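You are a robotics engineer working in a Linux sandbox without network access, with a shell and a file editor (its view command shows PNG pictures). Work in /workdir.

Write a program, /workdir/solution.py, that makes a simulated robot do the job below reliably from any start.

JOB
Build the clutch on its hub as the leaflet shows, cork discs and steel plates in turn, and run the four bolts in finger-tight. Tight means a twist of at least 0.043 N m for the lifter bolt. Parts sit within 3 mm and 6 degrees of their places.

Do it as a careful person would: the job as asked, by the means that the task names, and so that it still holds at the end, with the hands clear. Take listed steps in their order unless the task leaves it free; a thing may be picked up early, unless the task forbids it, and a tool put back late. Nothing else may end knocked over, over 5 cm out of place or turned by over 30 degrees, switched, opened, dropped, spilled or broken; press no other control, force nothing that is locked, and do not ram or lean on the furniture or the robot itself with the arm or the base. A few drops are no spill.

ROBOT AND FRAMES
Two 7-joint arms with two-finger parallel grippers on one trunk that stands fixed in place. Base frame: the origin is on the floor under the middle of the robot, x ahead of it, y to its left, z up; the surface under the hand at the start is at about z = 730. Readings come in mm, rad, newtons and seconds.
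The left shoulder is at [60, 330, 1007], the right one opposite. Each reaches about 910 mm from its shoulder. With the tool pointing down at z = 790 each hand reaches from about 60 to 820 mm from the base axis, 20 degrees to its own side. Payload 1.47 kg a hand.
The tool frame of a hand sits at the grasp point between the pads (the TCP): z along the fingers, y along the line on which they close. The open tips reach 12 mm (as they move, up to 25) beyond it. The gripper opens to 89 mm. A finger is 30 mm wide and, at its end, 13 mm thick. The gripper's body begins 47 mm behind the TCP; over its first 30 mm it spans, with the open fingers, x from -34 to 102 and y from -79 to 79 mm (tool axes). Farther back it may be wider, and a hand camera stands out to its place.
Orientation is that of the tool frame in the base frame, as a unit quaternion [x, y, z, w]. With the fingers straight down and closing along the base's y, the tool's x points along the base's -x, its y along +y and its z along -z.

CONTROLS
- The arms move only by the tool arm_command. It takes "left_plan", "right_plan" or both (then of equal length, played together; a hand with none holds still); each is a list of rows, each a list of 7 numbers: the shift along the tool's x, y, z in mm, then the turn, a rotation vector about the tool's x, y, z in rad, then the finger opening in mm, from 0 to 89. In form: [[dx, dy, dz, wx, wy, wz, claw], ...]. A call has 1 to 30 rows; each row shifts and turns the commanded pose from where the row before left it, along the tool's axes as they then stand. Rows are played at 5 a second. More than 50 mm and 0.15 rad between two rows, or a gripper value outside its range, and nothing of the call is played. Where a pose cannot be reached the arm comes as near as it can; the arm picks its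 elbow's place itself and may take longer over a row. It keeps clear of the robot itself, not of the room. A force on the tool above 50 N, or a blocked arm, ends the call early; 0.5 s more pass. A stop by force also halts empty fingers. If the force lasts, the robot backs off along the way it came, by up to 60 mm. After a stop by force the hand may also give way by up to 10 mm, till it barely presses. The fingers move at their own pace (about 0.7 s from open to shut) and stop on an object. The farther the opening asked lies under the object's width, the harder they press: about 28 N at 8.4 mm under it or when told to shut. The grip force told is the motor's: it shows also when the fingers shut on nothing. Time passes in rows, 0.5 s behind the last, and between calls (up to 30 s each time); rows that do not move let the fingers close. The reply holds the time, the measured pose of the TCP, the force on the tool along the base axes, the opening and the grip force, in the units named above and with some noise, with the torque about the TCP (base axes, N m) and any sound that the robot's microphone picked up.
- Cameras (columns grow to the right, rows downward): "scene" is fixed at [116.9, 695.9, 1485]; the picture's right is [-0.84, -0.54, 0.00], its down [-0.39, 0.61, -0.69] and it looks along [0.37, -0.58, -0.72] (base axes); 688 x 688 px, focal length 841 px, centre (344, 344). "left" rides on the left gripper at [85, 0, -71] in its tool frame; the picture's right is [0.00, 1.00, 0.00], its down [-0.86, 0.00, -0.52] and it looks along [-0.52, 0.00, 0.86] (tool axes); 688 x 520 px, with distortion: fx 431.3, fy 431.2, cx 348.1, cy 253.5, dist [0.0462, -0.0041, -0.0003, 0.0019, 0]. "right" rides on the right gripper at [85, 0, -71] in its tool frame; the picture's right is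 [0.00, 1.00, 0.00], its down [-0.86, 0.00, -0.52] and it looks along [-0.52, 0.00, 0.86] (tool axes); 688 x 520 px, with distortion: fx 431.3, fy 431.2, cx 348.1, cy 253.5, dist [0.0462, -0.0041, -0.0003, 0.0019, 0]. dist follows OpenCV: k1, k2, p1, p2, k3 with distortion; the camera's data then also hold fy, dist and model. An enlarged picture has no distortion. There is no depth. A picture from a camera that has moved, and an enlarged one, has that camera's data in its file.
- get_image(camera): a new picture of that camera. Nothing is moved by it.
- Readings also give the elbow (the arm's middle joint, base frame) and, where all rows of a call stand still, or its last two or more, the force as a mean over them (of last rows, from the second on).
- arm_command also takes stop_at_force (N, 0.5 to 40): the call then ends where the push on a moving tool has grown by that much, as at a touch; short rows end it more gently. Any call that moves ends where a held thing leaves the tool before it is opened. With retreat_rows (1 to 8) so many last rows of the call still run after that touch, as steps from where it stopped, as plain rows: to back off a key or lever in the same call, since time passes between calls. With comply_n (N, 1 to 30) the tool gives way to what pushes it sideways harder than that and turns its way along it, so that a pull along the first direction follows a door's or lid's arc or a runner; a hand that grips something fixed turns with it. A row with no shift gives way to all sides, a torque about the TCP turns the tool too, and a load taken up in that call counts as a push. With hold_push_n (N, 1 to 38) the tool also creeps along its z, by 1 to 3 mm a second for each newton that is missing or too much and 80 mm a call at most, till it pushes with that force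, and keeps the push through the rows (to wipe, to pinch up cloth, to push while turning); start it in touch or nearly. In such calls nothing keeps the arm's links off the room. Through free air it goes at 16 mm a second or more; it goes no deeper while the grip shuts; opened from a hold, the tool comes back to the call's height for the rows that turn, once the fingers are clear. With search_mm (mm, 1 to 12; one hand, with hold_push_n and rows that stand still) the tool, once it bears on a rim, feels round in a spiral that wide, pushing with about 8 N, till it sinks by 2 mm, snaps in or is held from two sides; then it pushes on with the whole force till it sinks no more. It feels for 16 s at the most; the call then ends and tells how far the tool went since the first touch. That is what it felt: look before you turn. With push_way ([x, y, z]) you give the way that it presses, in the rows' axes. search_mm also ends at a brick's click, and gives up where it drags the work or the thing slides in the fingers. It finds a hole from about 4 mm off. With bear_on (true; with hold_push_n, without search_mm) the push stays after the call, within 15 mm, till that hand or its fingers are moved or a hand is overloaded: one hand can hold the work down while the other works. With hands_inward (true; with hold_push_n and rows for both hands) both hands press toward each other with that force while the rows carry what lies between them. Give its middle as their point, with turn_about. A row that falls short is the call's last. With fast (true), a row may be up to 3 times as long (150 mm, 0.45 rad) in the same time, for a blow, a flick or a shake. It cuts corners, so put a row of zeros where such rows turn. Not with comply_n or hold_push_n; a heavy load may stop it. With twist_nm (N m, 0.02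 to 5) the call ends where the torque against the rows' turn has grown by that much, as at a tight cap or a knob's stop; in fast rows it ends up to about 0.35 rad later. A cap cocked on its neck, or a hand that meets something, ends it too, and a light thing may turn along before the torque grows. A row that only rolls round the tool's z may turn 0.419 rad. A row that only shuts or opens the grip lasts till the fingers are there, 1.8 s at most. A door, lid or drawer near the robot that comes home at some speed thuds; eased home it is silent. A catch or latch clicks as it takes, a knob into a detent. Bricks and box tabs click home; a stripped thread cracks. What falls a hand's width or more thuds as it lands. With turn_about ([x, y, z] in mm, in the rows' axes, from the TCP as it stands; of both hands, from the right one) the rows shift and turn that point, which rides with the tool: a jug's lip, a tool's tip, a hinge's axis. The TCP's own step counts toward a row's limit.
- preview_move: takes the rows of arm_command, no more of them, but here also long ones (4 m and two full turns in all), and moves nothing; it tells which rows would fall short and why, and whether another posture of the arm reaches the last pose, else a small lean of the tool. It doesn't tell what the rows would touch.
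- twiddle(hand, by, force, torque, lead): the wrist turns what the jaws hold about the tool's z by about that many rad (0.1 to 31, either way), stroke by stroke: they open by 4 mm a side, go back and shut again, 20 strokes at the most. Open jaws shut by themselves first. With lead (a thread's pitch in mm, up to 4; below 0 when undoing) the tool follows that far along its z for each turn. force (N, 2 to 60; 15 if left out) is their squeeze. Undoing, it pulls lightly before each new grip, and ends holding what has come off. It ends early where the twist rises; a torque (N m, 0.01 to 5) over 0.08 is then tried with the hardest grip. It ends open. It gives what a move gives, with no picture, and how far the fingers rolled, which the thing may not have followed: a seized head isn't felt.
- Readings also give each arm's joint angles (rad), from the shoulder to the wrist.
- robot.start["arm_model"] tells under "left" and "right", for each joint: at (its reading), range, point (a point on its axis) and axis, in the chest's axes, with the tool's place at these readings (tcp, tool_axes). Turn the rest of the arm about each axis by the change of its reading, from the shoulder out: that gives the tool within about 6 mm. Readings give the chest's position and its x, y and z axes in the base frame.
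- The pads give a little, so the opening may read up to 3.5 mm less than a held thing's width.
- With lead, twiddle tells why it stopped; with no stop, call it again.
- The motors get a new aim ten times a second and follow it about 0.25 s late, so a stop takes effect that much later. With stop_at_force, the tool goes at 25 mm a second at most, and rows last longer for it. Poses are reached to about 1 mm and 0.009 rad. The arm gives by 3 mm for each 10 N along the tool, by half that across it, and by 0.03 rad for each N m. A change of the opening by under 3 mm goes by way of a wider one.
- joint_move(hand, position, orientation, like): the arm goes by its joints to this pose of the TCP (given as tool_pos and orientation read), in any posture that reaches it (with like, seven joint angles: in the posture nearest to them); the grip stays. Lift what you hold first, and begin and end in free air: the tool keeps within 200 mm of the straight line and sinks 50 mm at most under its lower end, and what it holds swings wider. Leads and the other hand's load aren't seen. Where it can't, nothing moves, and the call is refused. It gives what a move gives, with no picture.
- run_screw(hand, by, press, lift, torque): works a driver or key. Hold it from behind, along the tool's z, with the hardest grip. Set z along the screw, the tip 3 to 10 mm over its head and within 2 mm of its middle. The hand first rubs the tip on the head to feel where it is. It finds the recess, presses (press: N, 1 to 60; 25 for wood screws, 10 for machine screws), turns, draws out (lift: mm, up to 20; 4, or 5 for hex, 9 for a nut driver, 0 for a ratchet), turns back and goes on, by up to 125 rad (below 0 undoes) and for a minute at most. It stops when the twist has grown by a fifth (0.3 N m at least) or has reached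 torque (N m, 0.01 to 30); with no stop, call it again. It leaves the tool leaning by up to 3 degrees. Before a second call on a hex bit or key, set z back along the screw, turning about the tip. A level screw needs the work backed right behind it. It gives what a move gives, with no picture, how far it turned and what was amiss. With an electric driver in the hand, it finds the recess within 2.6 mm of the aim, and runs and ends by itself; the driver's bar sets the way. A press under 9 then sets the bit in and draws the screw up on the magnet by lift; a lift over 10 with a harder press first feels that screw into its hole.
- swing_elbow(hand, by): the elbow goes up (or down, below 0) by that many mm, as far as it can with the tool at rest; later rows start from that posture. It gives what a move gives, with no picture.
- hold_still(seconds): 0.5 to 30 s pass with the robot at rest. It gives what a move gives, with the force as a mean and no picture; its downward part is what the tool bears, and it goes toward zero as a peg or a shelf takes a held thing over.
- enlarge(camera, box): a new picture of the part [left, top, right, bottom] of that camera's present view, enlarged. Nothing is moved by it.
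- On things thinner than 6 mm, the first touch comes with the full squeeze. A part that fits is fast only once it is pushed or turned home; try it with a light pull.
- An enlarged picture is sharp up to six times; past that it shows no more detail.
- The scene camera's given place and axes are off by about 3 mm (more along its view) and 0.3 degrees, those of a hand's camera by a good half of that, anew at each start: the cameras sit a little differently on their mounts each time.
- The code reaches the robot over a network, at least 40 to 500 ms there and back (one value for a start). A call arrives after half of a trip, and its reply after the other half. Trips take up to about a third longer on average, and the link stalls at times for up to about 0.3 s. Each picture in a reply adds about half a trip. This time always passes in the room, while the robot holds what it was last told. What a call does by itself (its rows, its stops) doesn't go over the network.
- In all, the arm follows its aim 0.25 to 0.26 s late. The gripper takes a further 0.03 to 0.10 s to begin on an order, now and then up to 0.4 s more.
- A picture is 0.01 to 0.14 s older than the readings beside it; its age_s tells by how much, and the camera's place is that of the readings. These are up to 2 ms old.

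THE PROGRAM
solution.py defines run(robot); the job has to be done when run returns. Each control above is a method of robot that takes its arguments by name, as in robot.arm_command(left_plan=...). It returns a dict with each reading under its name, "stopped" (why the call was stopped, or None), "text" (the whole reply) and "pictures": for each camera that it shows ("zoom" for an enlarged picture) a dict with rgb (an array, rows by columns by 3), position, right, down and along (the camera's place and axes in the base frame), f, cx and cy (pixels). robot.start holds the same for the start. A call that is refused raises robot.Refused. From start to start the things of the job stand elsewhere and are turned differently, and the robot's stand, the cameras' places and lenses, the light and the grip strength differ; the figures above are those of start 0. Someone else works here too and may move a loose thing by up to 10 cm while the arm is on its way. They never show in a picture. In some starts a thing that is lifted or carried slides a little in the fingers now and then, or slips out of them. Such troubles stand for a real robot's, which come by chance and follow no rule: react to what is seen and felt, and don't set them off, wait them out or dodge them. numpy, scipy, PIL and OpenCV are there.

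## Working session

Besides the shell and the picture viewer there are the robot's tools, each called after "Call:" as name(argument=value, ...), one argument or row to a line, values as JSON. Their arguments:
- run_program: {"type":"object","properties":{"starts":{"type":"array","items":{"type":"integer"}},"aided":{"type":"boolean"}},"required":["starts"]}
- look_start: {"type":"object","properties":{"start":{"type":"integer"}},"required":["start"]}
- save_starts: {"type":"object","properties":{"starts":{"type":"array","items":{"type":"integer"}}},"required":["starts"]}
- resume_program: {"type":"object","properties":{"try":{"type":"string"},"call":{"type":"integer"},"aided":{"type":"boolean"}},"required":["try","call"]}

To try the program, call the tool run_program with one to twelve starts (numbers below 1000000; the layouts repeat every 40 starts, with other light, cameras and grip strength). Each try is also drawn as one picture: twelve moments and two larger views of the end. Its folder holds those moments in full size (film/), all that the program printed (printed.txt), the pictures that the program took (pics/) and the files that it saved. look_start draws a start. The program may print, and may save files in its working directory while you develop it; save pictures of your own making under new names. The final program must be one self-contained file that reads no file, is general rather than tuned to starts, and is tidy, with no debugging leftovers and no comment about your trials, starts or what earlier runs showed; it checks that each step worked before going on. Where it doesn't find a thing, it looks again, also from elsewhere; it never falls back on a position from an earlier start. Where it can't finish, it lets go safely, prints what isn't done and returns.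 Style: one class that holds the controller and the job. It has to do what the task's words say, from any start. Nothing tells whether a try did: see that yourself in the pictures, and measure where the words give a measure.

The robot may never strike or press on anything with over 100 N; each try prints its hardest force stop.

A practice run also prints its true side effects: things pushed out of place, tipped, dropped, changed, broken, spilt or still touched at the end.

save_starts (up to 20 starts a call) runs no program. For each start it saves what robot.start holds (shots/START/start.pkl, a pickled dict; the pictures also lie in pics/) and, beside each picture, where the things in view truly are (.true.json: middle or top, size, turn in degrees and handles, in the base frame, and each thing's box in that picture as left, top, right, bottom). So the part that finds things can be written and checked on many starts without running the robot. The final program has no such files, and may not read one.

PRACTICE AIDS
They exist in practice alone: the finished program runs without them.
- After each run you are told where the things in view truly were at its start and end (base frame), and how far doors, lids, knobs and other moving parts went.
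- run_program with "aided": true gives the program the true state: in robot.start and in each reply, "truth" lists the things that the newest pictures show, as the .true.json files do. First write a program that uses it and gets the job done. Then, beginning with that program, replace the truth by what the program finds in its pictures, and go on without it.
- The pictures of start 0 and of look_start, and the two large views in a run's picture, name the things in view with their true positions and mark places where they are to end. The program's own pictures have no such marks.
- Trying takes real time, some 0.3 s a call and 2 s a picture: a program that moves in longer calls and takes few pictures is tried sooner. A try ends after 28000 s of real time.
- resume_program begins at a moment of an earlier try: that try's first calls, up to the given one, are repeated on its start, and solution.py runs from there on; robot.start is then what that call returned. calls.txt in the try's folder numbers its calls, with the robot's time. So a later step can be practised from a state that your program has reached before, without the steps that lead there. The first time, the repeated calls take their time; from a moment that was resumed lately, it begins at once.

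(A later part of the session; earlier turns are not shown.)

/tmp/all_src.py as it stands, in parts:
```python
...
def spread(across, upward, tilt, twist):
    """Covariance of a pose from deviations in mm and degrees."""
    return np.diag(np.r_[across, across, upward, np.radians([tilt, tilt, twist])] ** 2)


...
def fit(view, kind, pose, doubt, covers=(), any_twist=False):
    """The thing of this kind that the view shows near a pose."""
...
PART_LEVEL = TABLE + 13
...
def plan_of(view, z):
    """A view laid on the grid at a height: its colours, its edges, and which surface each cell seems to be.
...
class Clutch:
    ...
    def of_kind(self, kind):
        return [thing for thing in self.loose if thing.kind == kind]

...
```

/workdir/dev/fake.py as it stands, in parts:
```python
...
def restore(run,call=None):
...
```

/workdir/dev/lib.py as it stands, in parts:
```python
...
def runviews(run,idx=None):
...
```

Call:
run_program(
  starts=[44,45,47,50,51,54,56,57,58,59,62,64],
)

```text
start 44: the program ran to its end; ended at 497 s after 187 calls; force stops 0; side effects: none; picture: runs/058_start44/film.png
truly, at the start (base frame, mm): cork clutch disc middle [384.0, 368.0, 741.0], turned -100.0 degrees; steel clutch plate middle [567.0, -282.0, 744.0], turned -158.0 degrees; cork clutch disc middle [371.0, 77.0, 741.0], turned 89.0 degrees; steel clutch plate middle [543.0, -406.0, 744.0], turned 46.0 degrees; cork clutch disc middle [640.0, 357.0, 741.0], turned -73.0 degrees; steel clutch plate middle [431.0, -322.0, 744.0], turned 144.0 degrees; cork clutch disc middle [539.0, 291.0, 743.0], turned 21.0 degrees; gold pressure plate middle [380.0, -123.0, 746.0], turned 117.0 degrees; blue coil spring middle [654.0, 42.0, 747.0], turned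 126.0 degrees; blue coil spring middle [539.0, 39.0, 747.0], turned 51.0 degrees; blue coil spring middle [518.0, -125.0, 741.0], turned 71.0 degrees; blue coil spring middle [655.0, -11.0, 747.0], turned -105.0 degrees; star plate middle [412.0, 184.0, 744.0], turned 88.0 degrees; lifter bolt middle [679.0, -143.0, 741.0], turned 132.0 degrees; lifter bolt middle [687.0, 199.0, 741.0], turned -57.0 degrees; lifter bolt middle [474.0, -129.0, 741.0], turned -83.0 degrees
truly, at the end (base frame, mm): cork clutch disc middle [387.0, 369.0, 741.0], turned -100.0 degrees; steel clutch plate middle [430.0, -26.0, 769.0], turned -150.0 degrees; cork clutch disc middle [430.0, -25.0, 766.0], turned 90.0 degrees; steel clutch plate middle [543.0, -406.0, 744.0], turned 46.0 degrees; cork clutch disc middle [644.0, 359.0, 741.0], turned -73.0 degrees; steel clutch plate middle [431.0, -322.0, 744.0], turned 144.0 degrees; cork clutch disc middle [430.0, -26.0, 771.0], turned 0.0 degrees; gold pressure plate middle [380.0, -123.0, 746.0], turned 117.0 degrees; blue coil spring middle [654.0, 42.0, 747.0], turned 126.0 degrees; blue coil spring middle [539.0, 39.0, 747.0], turned 51.0 degrees; blue coil spring middle [518.0, -125.0, 741.0], turned 71.0 degrees; blue coil spring middle [655.0, -11.0, 747.0], turned -105.0 degrees; star plate middle [415.0, 186.0, 744.0], turned 88.0 degrees; lifter bolt middle [679.0, -143.0, 741.0], turned 132.0 degrees; lifter bolt middle [687.0, 199.0, 741.0], turned -57.0 degrees; lifter bolt middle [474.0, -129.0, 741.0], turned -83.0 degrees
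The clutch is built and its four bolts are finger-tight.

start 45: the program ran to its end; ended at 677 s after 297 calls; force stops 0; side effects: none; picture: runs/058_start45/film.png
truly, at the start (base frame, mm): cork clutch disc middle [404.0, 369.0, 738.0], turned -64.0 degrees; steel clutch plate middle [614.0, -454.0, 738.0], turned -84.0 degrees; cork clutch disc middle [514.0, -113.0, 745.0], turned -67.0 degrees; steel clutch plate middle [328.0, -239.0, 738.0], turned -75.0 degrees; cork clutch disc middle [522.0, 321.0, 743.0], turned 138.0 degrees; steel clutch plate middle [419.0, -75.0, 742.0], turned 169.0 degrees; cork clutch disc middle [515.0, 136.0, 744.0], turned -73.0 degrees; gold pressure plate middle [500.0, -281.0, 749.0], turned 145.0 degrees; blue coil spring middle [611.0, 16.0, 747.0], turned -75.0 degrees; blue coil spring middle [663.0, -58.0, 747.0], turned -51.0 degrees; blue coil spring middle [651.0, -206.0, 741.0], turned 125.0 degrees; blue coil spring middle [627.0, -52.0, 747.0], turned 172.0 degrees; star plate middle [376.0, 67.0, 738.0], turned -121.0 degrees; lifter bolt middle [672.0, 23.0, 741.0], turned 138.0 degrees; lifter bolt middle [720.0, 184.0, 741.0], turned -174.0 degrees; lifter bolt middle [318.0, -39.0, 741.0], turned 90.0 degrees
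truly, at the end (base frame, mm): cork clutch disc middle [404.0, 370.0, 738.0], turned -64.0 degrees; steel clutch plate middle [614.0, -454.0, 738.0], turned -83.0 degrees; cork clutch disc middle [430.0, -76.0, 766.0], turned -60.0 degrees; steel clutch plate middle [430.0, -74.0, 769.0], turned -29.0 degrees; cork clutch disc middle [522.0, 321.0, 743.0], turned 138.0 degrees; steel clutch plate middle [420.0, -75.0, 739.0], turned 169.0 degrees; cork clutch disc middle [429.0, -75.0, 771.0], turned -60.0 degrees; gold pressure plate middle [500.0, -281.0, 749.0], turned 145.0 degrees; blue coil spring middle [611.0, 16.0, 747.0], turned -75.0 degrees; blue coil spring middle [663.0, -58.0, 747.0], turned -51.0 degrees; blue coil spring middle [651.0, -206.0, 741.0], turned 125.0 degrees; blue coil spring middle [627.0, -52.0, 747.0], turned 172.0 degrees; star plate middle [376.0, 67.0, 738.0], turned -121.0 degrees; lifter bolt middle [672.0, 23.0, 741.0], turned 138.0 degrees; lifter bolt middle [720.0, 184.0, 741.0], turned -174.0 degrees; lifter bolt middle [318.0, -39.0, 741.0], turned 90.0 degrees
The clutch is built and its four bolts are finger-tight.

start 47: the program ran to its end; ended at 529 s after 334 calls; force stops 0; side effects: none; picture: runs/058_start47/film.png
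truly, at the start (base frame, mm): cork clutch disc middle [451.0, 362.0, 739.0], turned 120.0 degrees; steel clutch plate middle [404.0, -199.0, 738.0], turned 45.0 degrees; cork clutch disc middle [494.0, -188.0, 742.0], turned -138.0 degrees; steel clutch plate middle [508.0, -165.0, 744.0], turned -14.0 degrees; cork clutch disc middle [548.0, 189.0, 743.0], turned -120.0 degrees; steel clutch plate middle [628.0, -375.0, 743.0], turned -5.0 degrees; cork clutch disc middle [411.0, -9.0, 737.0], turned -93.0 degrees; gold pressure plate middle [408.0, -326.0, 747.0], turned 75.0 degrees; blue coil spring middle [738.0, 205.0, 741.0], turned -123.0 degrees; blue coil spring middle [500.0, -28.0, 749.0], turned 31.0 degrees; blue coil spring middle [501.0, 41.0, 741.0], turned 148.0 degrees; blue coil spring middle [558.0, 4.0, 741.0], turned 93.0 degrees; star plate middle [575.0, -470.0, 742.0], turned -169.0 degrees; lifter bolt middle [544.0, 45.0, 741.0], turned 150.0 degrees; lifter bolt middle [753.0, -166.0, 741.0], turned 125.0 degrees; lifter bolt middle [707.0, 120.0, 741.0], turned 148.0 degrees
truly, at the end (base frame, mm): cork clutch disc middle [451.0, 362.0, 739.0], turned 120.0 degrees; steel clutch plate middle [404.0, -199.0, 738.0], turned 45.0 degrees; cork clutch disc middle [500.0, -187.0, 742.0], turned -137.0 degrees; steel clutch plate middle [551.0, -141.0, 741.0], turned 8.0 degrees; cork clutch disc middle [481.0, -75.0, 771.0], turned -150.0 degrees; steel clutch plate middle [481.0, -75.0, 769.0], turned 60.0 degrees; cork clutch disc middle [480.0, -74.0, 766.0], turned -60.0 degrees; gold pressure plate middle [408.0, -326.0, 747.0], turned 75.0 degrees; blue coil spring middle [738.0, 205.0, 741.0], turned -123.0 degrees; blue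 coil spring middle [500.0, -28.0, 749.0], turned 31.0 degrees; blue coil spring middle [501.0, 41.0, 741.0], turned 148.0 degrees; blue coil spring middle [558.0, 4.0, 741.0], turned 93.0 degrees; star plate middle [575.0, -470.0, 742.0], turned -169.0 degrees; lifter bolt middle [544.0, 45.0, 741.0], turned 150.0 degrees; lifter bolt middle [753.0, -166.0, 741.0], turned 125.0 degrees; lifter bolt middle [707.0, 120.0, 741.0], turned 148.0 degrees
The clutch is built and its four bolts are finger-tight.

start 50: the program ran to its end; ended at 770 s after 473 calls; force stops 0; side effects: none; picture: runs/058_start50/film.png
truly, at the start (base frame, mm): cork clutch disc middle [412.0, 331.0, 739.0], turned 160.0 degrees; steel clutch plate middle [303.0, -203.0, 743.0], turned 164.0 degrees; cork clutch disc middle [328.0, 69.0, 741.0], turned -18.0 degrees; steel clutch plate middle [343.0, -241.0, 740.0], turned 128.0 degrees; cork clutch disc middle [531.0, 346.0, 735.0], turned 150.0 degrees; steel clutch plate middle [331.0, -184.0, 742.0], turned -137.0 degrees; cork clutch disc middle [485.0, 187.0, 744.0], turned 1.0 degrees; gold pressure plate middle [409.0, -450.0, 749.0], turned 99.0 degrees; blue coil spring middle [635.0, 141.0, 741.0], turned 162.0 degrees; blue coil spring middle [335.0, -86.0, 749.0], turned -85.0 degrees; blue coil spring middle [393.0, -37.0, 749.0], turned -19.0 degrees; blue coil spring middle [654.0, -438.0, 741.0], turned -73.0 degrees; star plate middle [284.0, -270.0, 741.0], turned 75.0 degrees; lifter bolt middle [566.0, -100.0, 746.0], turned 79.0 degrees; lifter bolt middle [451.0, -171.0, 741.0], turned 76.0 degrees; lifter bolt middle [477.0, 13.0, 741.0], turned -144.0 degrees
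truly, at the end (base frame, mm): cork clutch disc middle [412.0, 331.0, 739.0], turned 160.0 degrees; steel clutch plate middle [380.0, -75.0, 769.0], turned -150.0 degrees; cork clutch disc middle [380.0, -75.0, 771.0], turned 0.0 degrees; steel clutch plate middle [373.0, -276.0, 741.0], turned 137.0 degrees; cork clutch disc middle [531.0, 346.0, 735.0], turned 150.0 degrees; steel clutch plate middle [350.0, -215.0, 736.0], turned -132.0 degrees; cork clutch disc middle [380.0, -75.0, 766.0], turned 0.0 degrees; gold pressure plate middle [458.0, -497.0, 746.0], turned 103.0 degrees; blue coil spring middle [635.0, 141.0, 741.0], turned 162.0 degrees; blue coil spring middle [335.0, -86.0, 749.0], turned -85.0 degrees; blue coil spring middle [393.0, -37.0, 749.0], turned -19.0 degrees; blue coil spring middle [654.0, -438.0, 741.0], turned -73.0 degrees; star plate middle [313.0, -331.0, 737.0], turned 48.0 degrees; lifter bolt middle [566.0, -100.0, 746.0], turned 79.0 degrees; lifter bolt middle [451.0, -171.0, 741.0], turned 76.0 degrees; lifter bolt middle [477.0, 13.0, 741.0], turned -144.0 degrees
The clutch is built and its four bolts are finger-tight.

start 51: the program ran to its end; ended at 442 s after 227 calls; force stops 0; side effects: none; picture: runs/058_start51/film.png
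truly, at the start (base frame, mm): cork clutch disc middle [389.0, 379.0, 739.0], turned 6.0 degrees; steel clutch plate middle [291.0, -238.0, 738.0], turned 169.0 degrees; cork clutch disc middle [388.0, 124.0, 744.0], turned -157.0 degrees; steel clutch plate middle [550.0, -429.0, 744.0], turned -109.0 degrees; cork clutch disc middle [689.0, 217.0, 731.0], turned -93.0 degrees; steel clutch plate middle [310.0, -348.0, 738.0], turned -128.0 degrees; cork clutch disc middle [465.0, 262.0, 742.0], turned -168.0 degrees; gold pressure plate middle [416.0, -282.0, 749.0], turned -28.0 degrees; blue coil spring middle [429.0, -160.0, 741.0], turned 147.0 degrees; blue coil spring middle [639.0, -109.0, 741.0], turned -103.0 degrees; blue coil spring middle [627.0, 81.0, 741.0], turned 61.0 degrees; star plate middle [593.0, -239.0, 741.0], turned -10.0 degrees; lifter bolt middle [587.0, -20.0, 746.0], turned 134.0 degrees; lifter bolt middle [337.0, 45.0, 736.0], turned -11.0 degrees; lifter bolt middle [277.0, -87.0, 741.0], turned 65.0 degrees; ribbed drain board middle [448.0, -364.0, 736.0], turned -83.0 degrees
truly, at the end (base frame, mm): cork clutch disc middle [389.0, 379.0, 739.0], turned 6.0 degrees; steel clutch plate middle [291.0, -238.0, 738.0], turned 169.0 degrees; cork clutch disc middle [380.0, -76.0, 766.0], turned -180.0 degrees; steel clutch plate middle [380.0, -74.0, 769.0], turned -30.0 degrees; cork clutch disc middle [689.0, 217.0, 731.0], turned -93.0 degrees; steel clutch plate middle [310.0, -348.0, 738.0], turned -128.0 degrees; cork clutch disc middle [379.0, -75.0, 771.0], turned 180.0 degrees; gold pressure plate middle [416.0, -282.0, 749.0], turned -28.0 degrees; blue coil spring middle [429.0, -160.0, 741.0], turned 147.0 degrees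; blue coil spring middle [639.0, -109.0, 741.0], turned -103.0 degrees; blue coil spring middle [627.0, 81.0, 741.0], turned 61.0 degrees; star plate middle [593.0, -239.0, 741.0], turned -10.0 degrees; lifter bolt middle [587.0, -20.0, 746.0], turned 134.0 degrees; lifter bolt middle [337.0, 45.0, 736.0], turned -11.0 degrees; lifter bolt middle [397.0, -114.0, 749.0], turned 30.0 degrees; lifter bolt middle [277.0, -87.0, 741.0], turned 65.0 degrees
The clutch is built and its four bolts are finger-tight.

start 54: the program ran to its end; ended at 481 s after 220 calls; force stops 0; side effects: none; picture: runs/058_start54/film.png
truly, at the start (base frame, mm): cork clutch disc middle [457.0, 270.0, 744.0], turned 68.0 degrees; steel clutch plate middle [373.0, -418.0, 741.0], turned 43.0 degrees; cork clutch disc middle [501.0, 128.0, 744.0], turned 136.0 degrees; steel clutch plate middle [353.0, -327.0, 741.0], turned 12.0 degrees; cork clutch disc middle [624.0, 275.0, 742.0], turned 66.0 degrees; steel clutch plate middle [429.0, -241.0, 741.0], turned 137.0 degrees; cork clutch disc middle [624.0, 46.0, 740.0], turned 83.0 degrees; gold pressure plate middle [530.0, -389.0, 749.0], turned -41.0 degrees; blue coil spring middle [327.0, -64.0, 741.0], turned -120.0 degrees; blue coil spring middle [673.0, -320.0, 741.0], turned 27.0 degrees; blue coil spring middle [518.0, -125.0, 738.0], turned -90.0 degrees; blue coil spring middle [387.0, -84.0, 749.0], turned 82.0 degrees; star plate middle [481.0, -146.0, 742.0], turned 6.0 degrees; lifter bolt middle [654.0, -190.0, 746.0], turned 9.0 degrees; lifter bolt middle [583.0, -206.0, 746.0], turned -133.0 degrees; lifter bolt middle [442.0, -43.0, 741.0], turned -55.0 degrees
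truly, at the end (base frame, mm): cork clutch disc middle [430.0, -126.0, 766.0], turned 60.0 degrees; steel clutch plate middle [430.0, -124.0, 769.0], turned 90.0 degrees; cork clutch disc middle [502.0, 126.0, 744.0], turned 136.0 degrees; steel clutch plate middle [352.0, -327.0, 741.0], turned 12.0 degrees; cork clutch disc middle [430.0, -125.0, 771.0], turned 0.0 degrees; steel clutch plate middle [429.0, -241.0, 741.0], turned 137.0 degrees; cork clutch disc middle [625.0, 44.0, 740.0], turned 83.0 degrees; gold pressure plate middle [530.0, -389.0, 749.0], turned -41.0 degrees; blue coil spring middle [327.0, -64.0, 741.0], turned -120.0 degrees; blue coil spring middle [673.0, -320.0, 741.0], turned 27.0 degrees; blue coil spring middle [518.0, -125.0, 738.0], turned -90.0 degrees; blue coil spring middle [387.0, -84.0, 749.0], turned 82.0 degrees; star plate middle [481.0, -146.0, 742.0], turned 6.0 degrees; lifter bolt middle [654.0, -190.0, 746.0], turned 9.0 degrees; lifter bolt middle [583.0, -206.0, 746.0], turned -133.0 degrees; lifter bolt middle [442.0, -43.0, 741.0], turned -55.0 degrees
The clutch is built and its four bolts are finger-tight.

start 56: the program ran to its end; ended at 330 s after 165 calls; force stops 0; side effects: none; picture: runs/058_start56/film.png
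truly, at the start (base frame, mm): cork clutch disc middle [394.0, 383.0, 741.0], turned 9.0 degrees; steel clutch plate middle [313.0, -359.0, 745.0], turned -76.0 degrees; cork clutch disc middle [329.0, 192.0, 744.0], turned -98.0 degrees; steel clutch plate middle [285.0, -117.0, 741.0], turned -33.0 degrees; cork clutch disc middle [499.0, 338.0, 742.0], turned -151.0 degrees; steel clutch plate middle [277.0, -402.0, 739.0], turned -178.0 degrees; cork clutch disc middle [470.0, 136.0, 744.0], turned -70.0 degrees; gold pressure plate middle [465.0, -323.0, 748.0], turned 41.0 degrees; blue coil spring middle [619.0, 230.0, 741.0], turned -16.0 degrees; blue coil spring middle [444.0, -133.0, 738.0], turned -21.0 degrees; blue coil spring middle [286.0, -11.0, 749.0], turned -68.0 degrees; blue coil spring middle [229.0, 0.0, 741.0], turned -101.0 degrees; star plate middle [300.0, -162.0, 744.0], turned 139.0 degrees; lifter bolt middle [226.0, 243.0, 741.0], turned 32.0 degrees; lifter bolt middle [579.0, 166.0, 741.0], turned -148.0 degrees; lifter bolt middle [224.0, 46.0, 741.0], turned 79.0 degrees
truly, at the end (base frame, mm): cork clutch disc middle [394.0, 383.0, 741.0], turned 9.0 degrees; steel clutch plate middle [330.0, -25.0, 769.0], turned -59.0 degrees; cork clutch disc middle [330.0, -26.0, 771.0], turned -90.0 degrees; steel clutch plate middle [285.0, -117.0, 740.0], turned -33.0 degrees; cork clutch disc middle [499.0, 338.0, 742.0], turned -151.0 degrees; steel clutch plate middle [277.0, -402.0, 739.0], turned -178.0 degrees; cork clutch disc middle [329.0, -25.0, 766.0], turned -121.0 degrees; gold pressure plate middle [465.0, -323.0, 748.0], turned 41.0 degrees; blue coil spring middle [619.0, 230.0, 741.0], turned -16.0 degrees; blue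 coil spring middle [444.0, -133.0, 738.0], turned -21.0 degrees; blue coil spring middle [286.0, -11.0, 749.0], turned -68.0 degrees; blue coil spring middle [229.0, 0.0, 741.0], turned -101.0 degrees; star plate middle [300.0, -162.0, 744.0], turned 139.0 degrees; lifter bolt middle [226.0, 243.0, 741.0], turned 32.0 degrees; lifter bolt middle [579.0, 166.0, 741.0], turned -148.0 degrees; lifter bolt middle [224.0, 46.0, 741.0], turned 79.0 degrees
The clutch is built and its four bolts are finger-tight.

start 57: the program ran to its end; ended at 378 s after 188 calls; force stops 0; side effects: none; picture: runs/058_start57/film.png
truly, at the start (base frame, mm): cork clutch disc middle [342.0, 261.0, 744.0], turned -124.0 degrees; steel clutch plate middle [356.0, -303.0, 744.0], turned 40.0 degrees; cork clutch disc middle [300.0, 147.0, 741.0], turned -86.0 degrees; steel clutch plate middle [342.0, -173.0, 740.0], turned -8.0 degrees; cork clutch disc middle [467.0, 258.0, 744.0], turned -19.0 degrees; steel clutch plate middle [358.0, -466.0, 740.0], turned 57.0 degrees; cork clutch disc middle [522.0, 114.0, 744.0], turned 130.0 degrees; gold pressure plate middle [444.0, -228.0, 748.0], turned -136.0 degrees; blue coil spring middle [608.0, -154.0, 747.0], turned -162.0 degrees; blue coil spring middle [664.0, 178.0, 741.0], turned 1.0 degrees; blue coil spring middle [375.0, -33.0, 749.0], turned -49.0 degrees; blue coil spring middle [637.0, -206.0, 741.0], turned -40.0 degrees; star plate middle [583.0, 191.0, 738.0], turned -89.0 degrees; lifter bolt middle [281.0, -78.0, 741.0], turned 121.0 degrees; lifter bolt middle [598.0, -50.0, 746.0], turned -7.0 degrees; lifter bolt middle [309.0, -5.0, 741.0], turned 107.0 degrees
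truly, at the end (base frame, mm): cork clutch disc middle [379.0, -75.0, 771.0], turned 150.0 degrees; steel clutch plate middle [356.0, -303.0, 744.0], turned 40.0 degrees; cork clutch disc middle [381.0, -75.0, 766.0], turned -121.0 degrees; steel clutch plate middle [381.0, -75.0, 769.0], turned -1.0 degrees; cork clutch disc middle [467.0, 258.0, 744.0], turned -19.0 degrees; steel clutch plate middle [358.0, -466.0, 740.0], turned 57.0 degrees; cork clutch disc middle [522.0, 114.0, 744.0], turned 130.0 degrees; gold pressure plate middle [444.0, -228.0, 748.0], turned -136.0 degrees; blue coil spring middle [608.0, -154.0, 747.0], turned -162.0 degrees; blue coil spring middle [664.0, 178.0, 741.0], turned 1.0 degrees; blue coil spring middle [375.0, -33.0, 749.0], turned -49.0 degrees; blue coil spring middle [637.0, -206.0, 741.0], turned -40.0 degrees; star plate middle [583.0, 190.0, 738.0], turned -89.0 degrees; lifter bolt middle [281.0, -78.0, 741.0], turned 121.0 degrees; lifter bolt middle [598.0, -50.0, 746.0], turned -7.0 degrees; lifter bolt middle [309.0, -5.0, 741.0], turned 107.0 degrees
The clutch is built and its four bolts are finger-tight.

start 58: the program ran to its end; ended at 624 s after 246 calls; force stops 0; side effects: none; picture: runs/058_start58/film.png
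truly, at the start (base frame, mm): cork clutch disc middle [308.0, 35.0, 740.0], turned 135.0 degrees; steel clutch plate middle [335.0, -365.0, 740.0], turned 82.0 degrees; cork clutch disc middle [342.0, 305.0, 744.0], turned 13.0 degrees; steel clutch plate middle [477.0, -462.0, 744.0], turned -146.0 degrees; cork clutch disc middle [401.0, 185.0, 743.0], turned -151.0 degrees; steel clutch plate middle [502.0, -401.0, 745.0], turned -33.0 degrees; cork clutch disc middle [534.0, 291.0, 744.0], turned -96.0 degrees; gold pressure plate middle [328.0, -281.0, 749.0], turned 148.0 degrees; blue coil spring middle [458.0, -12.0, 741.0], turned 126.0 degrees; blue coil spring middle [448.0, -157.0, 741.0], turned 9.0 degrees; blue coil spring middle [538.0, -98.0, 747.0], turned 97.0 degrees; blue coil spring middle [629.0, 97.0, 741.0], turned 5.0 degrees; star plate middle [495.0, -443.0, 751.0], turned -143.0 degrees; lifter bolt middle [635.0, 211.0, 741.0], turned -88.0 degrees; lifter bolt middle [424.0, 39.0, 741.0], turned -89.0 degrees; lifter bolt middle [633.0, -94.0, 741.0], turned 69.0 degrees
truly, at the end (base frame, mm): cork clutch disc middle [380.0, -75.0, 771.0], turned 150.0 degrees; steel clutch plate middle [335.0, -365.0, 740.0], turned 82.0 degrees; cork clutch disc middle [342.0, 305.0, 744.0], turned 13.0 degrees; steel clutch plate middle [477.0, -462.0, 740.0], turned -147.0 degrees; cork clutch disc middle [380.0, -74.0, 766.0], turned 180.0 degrees; steel clutch plate middle [380.0, -75.0, 769.0], turned 60.0 degrees; cork clutch disc middle [534.0, 291.0, 744.0], turned -96.0 degrees; gold pressure plate middle [328.0, -281.0, 749.0], turned 148.0 degrees; blue coil spring middle [458.0, -12.0, 741.0], turned 126.0 degrees; blue coil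 spring middle [448.0, -157.0, 741.0], turned 9.0 degrees; blue coil spring middle [538.0, -98.0, 747.0], turned 97.0 degrees; blue coil spring middle [629.0, 97.0, 741.0], turned 5.0 degrees; star plate middle [470.0, -264.0, 747.0], turned -143.0 degrees; lifter bolt middle [635.0, 211.0, 741.0], turned -88.0 degrees; lifter bolt middle [424.0, 39.0, 741.0], turned -89.0 degrees; lifter bolt middle [633.0, -94.0, 741.0], turned 69.0 degrees
The clutch is built and its four bolts are finger-tight.

start 59: the program ran to its end; ended at 645 s after 290 calls; force stops 0; side effects: none; picture: runs/058_start59/film.png
truly, at the start (base frame, mm): cork clutch disc middle [517.0, 337.0, 738.0], turned 92.0 degrees; steel clutch plate middle [435.0, 13.0, 742.0], turned -35.0 degrees; cork clutch disc middle [414.0, 78.0, 739.0], turned 101.0 degrees; steel clutch plate middle [412.0, -437.0, 741.0], turned 6.0 degrees; cork clutch disc middle [652.0, 298.0, 741.0], turned 48.0 degrees; steel clutch plate middle [669.0, -238.0, 738.0], turned -91.0 degrees; cork clutch disc middle [614.0, 139.0, 744.0], turned -12.0 degrees; gold pressure plate middle [661.0, -385.0, 749.0], turned 135.0 degrees; blue coil spring middle [627.0, -132.0, 747.0], turned 28.0 degrees; blue coil spring middle [690.0, -17.0, 747.0], turned -116.0 degrees; blue coil spring middle [563.0, -132.0, 738.0], turned -92.0 degrees; star plate middle [434.0, -301.0, 747.0], turned -120.0 degrees; lifter bolt middle [740.0, 134.0, 741.0], turned 33.0 degrees; lifter bolt middle [712.0, -158.0, 746.0], turned 126.0 degrees; lifter bolt middle [560.0, -71.0, 741.0], turned 5.0 degrees; lifter bolt middle [721.0, -57.0, 741.0], turned -172.0 degrees
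truly, at the end (base frame, mm): cork clutch disc middle [517.0, 337.0, 738.0], turned 92.0 degrees; steel clutch plate middle [480.0, -74.0, 769.0], turned -29.0 degrees; cork clutch disc middle [480.0, -76.0, 772.0], turned 60.0 degrees; steel clutch plate middle [480.0, -74.0, 770.0], turned 151.0 degrees; cork clutch disc middle [652.0, 298.0, 741.0], turned 48.0 degrees; steel clutch plate middle [669.0, -238.0, 738.0], turned -91.0 degrees; cork clutch disc middle [480.0, -75.0, 766.0], turned -60.0 degrees; gold pressure plate middle [661.0, -385.0, 749.0], turned 135.0 degrees; blue coil spring middle [627.0, -132.0, 747.0], turned 28.0 degrees; blue coil spring middle [690.0, -17.0, 747.0], turned -116.0 degrees; blue coil spring middle [563.0, -132.0, 738.0], turned -92.0 degrees; star plate middle [434.0, -301.0, 747.0], turned -120.0 degrees; lifter bolt middle [740.0, 134.0, 741.0], turned 33.0 degrees; lifter bolt middle [712.0, -158.0, 746.0], turned 126.0 degrees; lifter bolt middle [560.0, -71.0, 741.0], turned 5.0 degrees; lifter bolt middle [721.0, -57.0, 741.0], turned -172.0 degrees
The clutch is built and its four bolts are finger-tight.

start 62: the program ran to its end; ended at 1458 s after 487 calls; force stops 0; side effects: none; picture: runs/058_start62/film.png
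truly, at the start (base frame, mm): cork clutch disc middle [348.0, 194.0, 744.0], turned -15.0 degrees; steel clutch plate middle [406.0, -289.0, 744.0], turned -27.0 degrees; cork clutch disc middle [453.0, 127.0, 744.0], turned -13.0 degrees; steel clutch plate middle [411.0, -270.0, 747.0], turned -62.0 degrees; cork clutch disc middle [458.0, 343.0, 739.0], turned -173.0 degrees; steel clutch plate middle [417.0, -294.0, 745.0], turned -12.0 degrees; cork clutch disc middle [681.0, 254.0, 731.0], turned -155.0 degrees; gold pressure plate middle [477.0, -481.0, 744.0], turned 132.0 degrees; blue coil spring middle [622.0, -223.0, 741.0], turned 28.0 degrees; blue coil spring middle [450.0, -104.0, 741.0], turned 109.0 degrees; blue coil spring middle [299.0, -157.0, 741.0], turned 146.0 degrees; blue coil spring middle [646.0, -405.0, 741.0], turned 107.0 degrees; star plate middle [589.0, 25.0, 740.0], turned -56.0 degrees; lifter bolt middle [328.0, 8.0, 741.0], turned -158.0 degrees; lifter bolt middle [448.0, -170.0, 741.0], turned 51.0 degrees; lifter bolt middle [269.0, -110.0, 741.0], turned -79.0 degrees
truly, at the end (base frame, mm): cork clutch disc middle [348.0, 194.0, 744.0], turned -15.0 degrees; steel clutch plate middle [406.0, -290.0, 744.0], turned -27.0 degrees; cork clutch disc middle [381.0, -75.0, 766.0], turned 0.0 degrees; steel clutch plate middle [416.0, -270.0, 747.0], turned -62.0 degrees; cork clutch disc middle [458.0, 343.0, 739.0], turned -173.0 degrees; steel clutch plate middle [418.0, -298.0, 745.0], turned -12.0 degrees; cork clutch disc middle [681.0, 254.0, 731.0], turned -155.0 degrees; gold pressure plate middle [477.0, -481.0, 744.0], turned 132.0 degrees; blue coil spring middle [622.0, -223.0, 741.0], turned 28.0 degrees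; blue coil spring middle [450.0, -104.0, 741.0], turned 109.0 degrees; blue coil spring middle [299.0, -157.0, 741.0], turned 146.0 degrees; blue coil spring middle [646.0, -405.0, 741.0], turned 107.0 degrees; star plate middle [589.0, 25.0, 740.0], turned -56.0 degrees; lifter bolt middle [328.0, 8.0, 741.0], turned -158.0 degrees; lifter bolt middle [448.0, -170.0, 741.0], turned 51.0 degrees; lifter bolt middle [269.0, -110.0, 741.0], turned -79.0 degrees
Not done: these parts are not fitted: steel plate, cork disc.

start 64: the program ran to its end; ended at 532 s after 324 calls; force stops 0; side effects: none; picture: runs/058_start64/film.png
truly, at the start (base frame, mm): cork clutch disc middle [429.0, 387.0, 743.0], turned 77.0 degrees; steel clutch plate middle [415.0, -177.0, 741.0], turned 66.0 degrees; cork clutch disc middle [442.0, 164.0, 743.0], turned 166.0 degrees; steel clutch plate middle [419.0, -188.0, 741.0], turned -118.0 degrees; cork clutch disc middle [556.0, 358.0, 744.0], turned 0.0 degrees; steel clutch plate middle [352.0, -382.0, 743.0], turned 130.0 degrees; cork clutch disc middle [566.0, 236.0, 744.0], turned -52.0 degrees; gold pressure plate middle [563.0, -435.0, 745.0], turned -123.0 degrees; blue coil spring middle [397.0, -64.0, 749.0], turned -31.0 degrees; blue coil spring middle [639.0, -237.0, 741.0], turned 149.0 degrees; blue coil spring middle [648.0, -320.0, 741.0], turned -113.0 degrees; blue coil spring middle [705.0, -207.0, 741.0], turned -93.0 degrees; star plate middle [690.0, -20.0, 747.0], turned -46.0 degrees; lifter bolt middle [489.0, 23.0, 749.0], turned -29.0 degrees; lifter bolt middle [530.0, 65.0, 741.0], turned -24.0 degrees; lifter bolt middle [335.0, -13.0, 741.0], turned 80.0 degrees
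truly, at the end (base frame, mm): cork clutch disc middle [429.0, 387.0, 743.0], turned 77.0 degrees; steel clutch plate middle [430.0, -24.0, 769.0], turned 120.0 degrees; cork clutch disc middle [442.0, 164.0, 743.0], turned 166.0 degrees; steel clutch plate middle [421.0, -188.0, 741.0], turned -119.0 degrees; cork clutch disc middle [430.0, -25.0, 766.0], turned -90.0 degrees; steel clutch plate middle [352.0, -382.0, 743.0], turned 130.0 degrees; cork clutch disc middle [431.0, -25.0, 771.0], turned -120.0 degrees; gold pressure plate middle [563.0, -435.0, 745.0], turned -123.0 degrees; blue coil spring middle [397.0, -64.0, 749.0], turned -31.0 degrees; blue coil spring middle [639.0, -237.0, 741.0], turned 149.0 degrees; blue coil spring middle [648.0, -320.0, 741.0], turned -113.0 degrees; blue coil spring middle [705.0, -207.0, 741.0], turned -93.0 degrees; star plate middle [690.0, -20.0, 747.0], turned -46.0 degrees; lifter bolt middle [489.0, 23.0, 749.0], turned -29.0 degrees; lifter bolt middle [530.0, 65.0, 741.0], turned -24.0 degrees; lifter bolt middle [335.0, -13.0, 741.0], turned 80.0 degrees
The clutch is built and its four bolts are finger-tight.
```

```bash
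cd /workdir; for s in 44 45 47 50 51 54 56 57 58 59 62 64; do echo "== $s $(grep STEP runs/058_start$s/log.txt | awk '{printf "%s:%d/cpu%d ",$4,$5,$7}') grips $(grep -c 'close in' runs/058_start$s/log.txt) shut $(grep -c ' shut' runs/058_start$s/log.txt) lost $(grep -c LOST runs/058_start$s/log.txt) notravel $(grep -c 'NO TRAVEL' runs/058_start$s/log.txt) shove $(grep -c 'SHOVE' runs/058_start$s/log.txt) park $(grep -c PARK runs/058_start$s/log.txt) misfit $(grep -c MISFIT runs/058_start$s/log.txt) loose $(grep -c LOOSE runs/058_start$s/log.txt) carry $(grep -c carry runs/058_start$s/log.txt)"; done; grep -E "STEP|grip |close in|shut|load sc|turns|miss|RESULT|MISFIT|LOST|NO TR|RISE|carry|SHOVE|PARK" runs/058_start44/log.txt | cut -c1-170
```

```text
== 44 cork:353/cpu284 steel:402/cpu305 cork:452/cpu326  grips 3 shut 3 lost 0 notravel 0 shove 0 park 0 misfit 0 loose 17 carry 3
== 45 cork:266/cpu205 steel:314/cpu216 cork:601/cpu347  grips 11 shut 4 lost 0 notravel 3 shove 0 park 0 misfit 0 loose 17 carry 3
== 47 cork:166/cpu125 steel:200/cpu135 cork:490/cpu263  grips 8 shut 3 lost 0 notravel 0 shove 4 park 0 misfit 0 loose 16 carry 3
== 50 cork:223/cpu171 steel:293/cpu199 cork:720/cpu391  grips 7 shut 5 lost 0 notravel 36 shove 1 park 1 misfit 0 loose 17 carry 3
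== 51 cork:229/cpu179 steel:272/cpu191 cork:401/cpu247  grips 6 shut 3 lost 0 notravel 1 shove 0 park 0 misfit 0 loose 18 carry 3
== 54 cork:259/cpu169 steel:363/cpu195 cork:429/cpu223  grips 6 shut 3 lost 0 notravel 0 shove 0 park 0 misfit 0 loose 18 carry 3
== 56 cork:204/cpu145 steel:240/cpu154 cork:285/cpu166  grips 3 shut 3 lost 0 notravel 0 shove 0 park 0 misfit 0 loose 17 carry 3
== 57 cork:238/cpu188 steel:279/cpu199 cork:316/cpu211  grips 4 shut 3 lost 0 notravel 0 shove 0 park 0 misfit 0 loose 16 carry 3
== 58 cork:377/cpu331 steel:445/cpu355 cork:573/cpu435  grips 5 shut 4 lost 0 notravel 0 shove 0 park 1 misfit 0 loose 16 carry 4
== 59 cork:306/cpu233 steel:360/cpu252 cork:604/cpu350  grips 5 shut 4 lost 0 notravel 0 shove 6 park 0 misfit 5 loose 17 carry 4
== 62 cork:219/cpu159 steel:255/cpu169  grips 3 shut 1 lost 0 notravel 6 shove 16 park 0 misfit 0 loose 16 carry 1
== 64 cork:188/cpu130 steel:425/cpu203 cork:470/cpu215  grips 15 shut 3 lost 0 notravel 0 shove 0 park 0 misfit 0 loose 17 carry 3
[116/97] STEP 0 cork 353.7 cpu 284
[122/101] grip left cork cost 4.5 room 17.5 at [418.07  76.14 748.09] below 4.5 width 19.700000000000003 rough 0.21 z [ 0.16 -0.07 -0.98] of 9
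[122/101] grip right cork cost 2.9 room 15.0 at [330.8   53.26 735.51] below 4.5 width 19.700000000000003 rough 0.19 z [ 0.16 -0.07 -0.98] of 32
[127/103]   close in [ 0.25 -0.96 -0.71] depth 5.3 of 4.5 aside 0.1 push -0.2
[128/103]   shut 19.6 24.7 [0.1, 0.8, 0.3]
[130/104]   load sc 0.74 slid [ 0.55  0.26  0.34 -0.26 -0.33 -0.91] opening 19.6 25.2
[130/104] turns [(24.8, 56.3), (25.2, 56.3), (25.9, 56.3), (26.7, 56.3)]
[130/104] carry left [477.31 -25.93 830.45]
[133/105]   load sc 0.76 slid [-0.03  0.06  0.05  0.02  0.04  0.08] opening 19.6 24.8
[133/105]   miss [ 0.41  0.04 -0.36 -0.07  0.   -0.29] hub [0.05 0.28 0.37] sc 0.70 F [-0.1, -0.5, -1.4]
[138/106] RESULT cork [430.06 -24.73 764.8 ] tilt 0.2 yaw -0.1 sc 0.73 [-0.15  0.18 26.02] for [ 0.   0.  25.8] hub 0.72
[138/106] STEP 1 steel 402.7 cpu 305
[146/112] grip right steel cost 1.9 room 12.0 at [ 560.58 -324.54  749.46] below 4.0 width 13.800000000000004 rough 0.13 z [-0.02 -0.15 -0.99] of 46
[151/114]   close in [-0.14 -0.31  0.46] depth 3.6 of 4.0 aside 0.4 push -0.6
[152/114]   shut 14.1 15.3 [0.4, 0.5, -0.2]
[154/115]   load sc 0.77 slid [-0.03  0.29  0.53 -0.54  0.1  -0.02] opening 14.1 14.2
[154/115] turns [(23.5, 55.3), (23.8, 55.3), (24.8, 55.3), (25.2, 55.3)]
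[154/115] carry right [429.93 -69.56 830.15]
[157/116]   load sc 0.76 slid [-0.14  0.03  1.24 -1.83 -0.08 -0.09] opening 14.1 14.9
[157/116]   miss [-0.09 -0.14 -1.6  -2.02  0.31  0.1 ] hub [-0.87 -0.1   0.99] sc 0.69 F [-0.3, 0.2, -0.3]
[162/117] RESULT steel [430.08 -25.6  767.5 ] tilt 0.3 yaw 0.2 sc 0.77 [-0.24 -0.79 28.02] for [ 0.    0.   28.02] hub 0.66
[162/117] STEP 2 cork 452.8 cpu 326
[168/121] grip left cork cost 1.6 room 26.9 at [495.48 274.33 741.05] below 4.5 width 19.700000000000003 rough 0.11 z [ 0.    0.12 -0.99] of 39
[173/123]   close in [ 0.84 -0.05  0.82] depth 3.7 of 4.5 aside 0.8 push 0.8
[174/123]   shut 19.5 24.6 [-2.6, -1.4, 5.1]
[176/124]   load sc 0.74 slid [ 0.34 -0.92 -0.5   0.01  0.27 -0.4 ] opening 19.5 25.0
[176/124] turns [(24.2, 55.8), (24.6, 55.8), (25.4, 55.8), (25.9, 55.8)]
[176/124] carry left [382.66 -24.74 830.53]
[179/125]   load sc 0.75 slid [-0.01 -0.   -0.01  0.04  0.1   0.18] opening 19.5 25.0
[179/125]   miss [-0.82 -0.45 -1.2  -0.03  0.01 -0.15] hub [0.91 0.7  0.81] sc 0.73 F [-0.7, 0.3, 1.5]
[181/126]   load sc 0.75 slid [-0.02 -0.02  0.05  0.05  0.04  0.  ] opening 19.5 25.1
[181/126]   miss [ 0.86 -0.51 -1.4  -0.04  0.12 -0.02] hub [-0.46  0.11  1.13] sc 0.70 F [0.0, -0.2, 0.4]
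[186/127] RESULT cork [430.26 -25.54 769.67] tilt 0.1 yaw -30.0 sc 0.76 [ 0.03 -0.72 30.83] for [ 0.    0.   30.24] hub 0.77
```

```bash
cd /workdir; nproc; env | grep -i -E "thread|omp|blas"; tail -5 dev/mon.log; grep -h "STEP 0" runs/057*/log.txt runs/056*/log.txt runs/055*/log.txt; ps aux --sort=-%cpu | head -5; cd dev; python3 - <<'EOF'
from fake import *
import time
print(cv2.getNumThreads())
V=runviews('058_start44',[97,98,99])
c=restore('058_start44',116)
v=V[97]
for k in range(3):
    t0,p0=time.time(),time.process_time(); plan=plan_of(v,PART_LEVEL); print('plan',time.time()-t0,time.process_time()-p0)
t=c.of_kind('cork')[0]
for k in range(3):
    t0,p0=time.time(),time.process_time(); f=fit(v,'hub',c.hub.pose,spread(2,2,1,1)); print('fit',time.time()-t0,time.process_time()-p0)
t0,p0=time.time(),time.process_time(); a=np.random.rand(2000,6)
for k in range(2000): a@np.random.rand(6,300)
print(time.time()-t0,time.process_time()-p0)
np.show_config()
EOF
```

```text
2
17:16:48 453 used 3534 avail load 0.60 rss 153 17 16 
17:17:48 437 used 3550 avail load 0.60 rss 132 17 16 
17:18:48 476 used 3510 avail load 0.64 rss 164 17 16 
17:19:48 370 used 3617 avail load 0.46 rss 17 13 4 
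17:20:48 362 used 3624 avail load 0.52 rss 17 13 4 
[108/88] STEP 0 cork 90.9 cpu 45
[113/91] STEP 0 cork 118.9 cpu 43
[109/89] STEP 0 cork 130.9 cpu 48
USER       PID %CPU %MEM    VSZ   RSS TTY      STAT START   TIME COMMAND
root         1  1.1  0.3  67440 13068 ?        S<Ll 16:18   0:42 /process_api --firecracker-init --addr 0.0.0.0:2024 --max-ws-buffer-size 32768 --block-local-connections --log-vsock-port 5002 --control-vsock-port 5001 --listen-vsock-port 2024 --tcp-readiness-only --auth-required
root       411  0.9  0.0      0     0 ?        I    16:18   0:36 [kdamond.0]
root      2739  0.0  0.0      0     0 ?        I    17:20   0:00 [kworker/0:2-events]
2
plan 0.12236666679382324 0.12116629299999992
plan 0.07596802711486816 0.08104100200000008
plan 0.07427072525024414 0.07966295099999998
fit 0.007650613784790039 0.007655892000000053
fit 0.006926774978637695 0.006930838000000161
fit 0.007323265075683594 0.007327823000000011
0.7073850631713867 1.401807727
{
  "Compilers": {
    "c": {
      "name": "gcc",
      "linker": "ld.bfd",
      "version": "14.2.1",
      "commands": "cc"
    },
    "cython": {
      "name": "cython",
      "linker": "cython",
      "version": "3.2.1",
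      "commands": "cython"
    },
    "c++": {
      "name": "gcc",
      "linker": "ld.bfd",
      "version": "14.2.1",
      "commands": "c++"
    }
  },
  "Machine Information": {
    "host": {
      "cpu": "x86_64",
      "family": "x86_64",
      "endian": "little",
      "system": "linux"
    },
    "build": {
      "cpu": "x86_64",
      "family": "x86_64",
      "endian": "little",
      "system": "linux"
    }
  },
  "Build Dependencies": {
    "blas": {
      "name": "scipy-openblas",
      "found": true,
      "version": "0.3.30",
      "detection method": "pkgconfig",
      "openblas configuration": "OpenBLAS 0.3.30  USE64BITINT DYNAMIC_ARCH NO_AFFINITY Haswell MAX_THREADS=64",
      "pc file directory": "/project/.openblas"
    },
    "lapack": {
      "name": "scipy-openblas",
      "found": true,
      "version": "0.3.30",
      "detection method": "pkgconfig",
      "openblas configuration": "OpenBLAS 0.3.30  USE64BITINT DYNAMIC_ARCH NO_AFFINITY Haswell MAX_THREADS=64",
      "pc file directory": "/project/.openblas"
    }
  },
  "Python Information": {
    "path": "/tmp/build-env-w_be3r90/bin/python",
    "version": "3.13"
  },
  "SIMD Extensions": {
    "baseline": [
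      "SSE",
      "SSE2",
      "SSE3"
    ],
    "found": [
      "SSSE3",
      "SSE41",
      "POPCNT",
      "SSE42",
      "AVX",
      "F16C",
      "FMA3",
      "AVX2",
      "AVX512F",
      "AVX512CD",
      "AVX512_SKX",
      "AVX512_CLX"
    ],
    "not found": [
      "AVX512_KNL",
      "AVX512_KNM",
      "AVX512_CNL",
      "AVX512_ICL",
      "AVX512_SPR"
    ]
  }
}
numpy/__config__.py:155: UserWarning: Install `pyyaml` for better output
  warnings.warn("Install `pyyaml` for better output", stacklevel=1)
```

```bash
cd /workdir; head -40 runs/058_start44/calls.txt | cut -c1-110; grep -c hint runs/058_start44/log.txt runs/055_start0/log.txt; grep -E "hint" runs/058_start44/log.txt | awk '{print $3}' | sort | uniq -c
```

```text
1 3.1 s joint_move
2 4.0 s arm_command
3 4.2 s enlarge
4 4.6 s enlarge
5 8.7 s joint_move
6 9.6 s arm_command
7 9.8 s enlarge
8 10.2 s enlarge
9 14.4 s joint_move
10 14.6 s enlarge
11 15.2 s enlarge
12 20.8 s joint_move
13 21.0 s enlarge
14 21.4 s enlarge
15 22.4 s enlarge
16 23.9 s enlarge
17 25.3 s enlarge
18 26.0 s enlarge
19 26.6 s enlarge
20 27.3 s enlarge
21 36.3 s enlarge
22 45.8 s enlarge
23 54.7 s enlarge
24 63.0 s enlarge
25 74.2 s joint_move
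26 74.4 s enlarge
27 74.7 s enlarge
28 75.5 s enlarge
29 75.9 s enlarge
30 76.5 s enlarge
31 77.3 s enlarge
32 78.9 s enlarge
33 79.5 s enlarge
34 80.1 s enlarge
35 92.7 s joint_move
36 92.9 s enlarge
37 93.4 s enlarge
38 93.9 s enlarge
39 94.7 s enlarge
40 96.7 s enlarge
runs/058_start44/log.txt:51
runs/055_start0/log.txt:43
     31 bolt
     15 cork
      4 spring
      1 star
```

Call:
run_program(
  starts=[0],
)

```text
start 0: the program ran to its end; ended at 0 s after 0 calls; force stops 0; side effects: none; picture: runs/059_start0/film.png
truly, at the start (base frame, mm): cork clutch disc middle [474.0, 383.0, 744.0], turned 106.0 degrees; steel clutch plate middle [481.0, -411.0, 741.0], turned -176.0 degrees; cork clutch disc middle [396.0, 196.0, 744.0], turned 178.0 degrees; steel clutch plate middle [370.0, -107.0, 738.0], turned -40.0 degrees; cork clutch disc middle [597.0, 355.0, 741.0], turned -44.0 degrees; steel clutch plate middle [563.0, -309.0, 741.0], turned -100.0 degrees; cork clutch disc middle [503.0, 240.0, 744.0], turned -172.0 degrees; gold pressure plate middle [418.0, -262.0, 749.0], turned 74.0 degrees; blue coil spring middle [515.0, -84.0, 741.0], turned -16.0 degrees; blue coil spring middle [641.0, -110.0, 747.0], turned 123.0 degrees; blue coil spring middle [672.0, 117.0, 741.0], turned -106.0 degrees; blue coil spring middle [618.0, 57.0, 747.0], turned -165.0 degrees; star plate middle [493.0, 38.0, 743.0], turned 93.0 degrees; lifter bolt middle [718.0, -96.0, 741.0], turned 109.0 degrees; lifter bolt middle [332.0, 49.0, 741.0], turned 38.0 degrees; lifter bolt middle [709.0, -281.0, 741.0], turned 83.0 degrees
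truly, at the end (base frame, mm): cork clutch disc middle [474.0, 383.0, 744.0], turned 106.0 degrees; steel clutch plate middle [481.0, -411.0, 741.0], turned -176.0 degrees; cork clutch disc middle [396.0, 196.0, 744.0], turned 178.0 degrees; steel clutch plate middle [370.0, -107.0, 738.0], turned -40.0 degrees; cork clutch disc middle [597.0, 355.0, 741.0], turned -44.0 degrees; steel clutch plate middle [563.0, -309.0, 741.0], turned -100.0 degrees; cork clutch disc middle [503.0, 240.0, 744.0], turned -172.0 degrees; gold pressure plate middle [418.0, -262.0, 749.0], turned 74.0 degrees; blue coil spring middle [515.0, -84.0, 741.0], turned -16.0 degrees; blue coil spring middle [641.0, -110.0, 747.0], turned 123.0 degrees; blue coil spring middle [672.0, 117.0, 741.0], turned -106.0 degrees; blue coil spring middle [618.0, 57.0, 747.0], turned -165.0 degrees; star plate middle [493.0, 38.0, 743.0], turned 93.0 degrees; lifter bolt middle [718.0, -96.0, 741.0], turned 109.0 degrees; lifter bolt middle [332.0, 49.0, 741.0], turned 38.0 degrees; lifter bolt middle [709.0, -281.0, 741.0], turned 83.0 degrees
(True, False, False) {'OPENBLAS_NUM_THREADS': '1', 'OMP_NUM_THREADS': '1'}
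none
```

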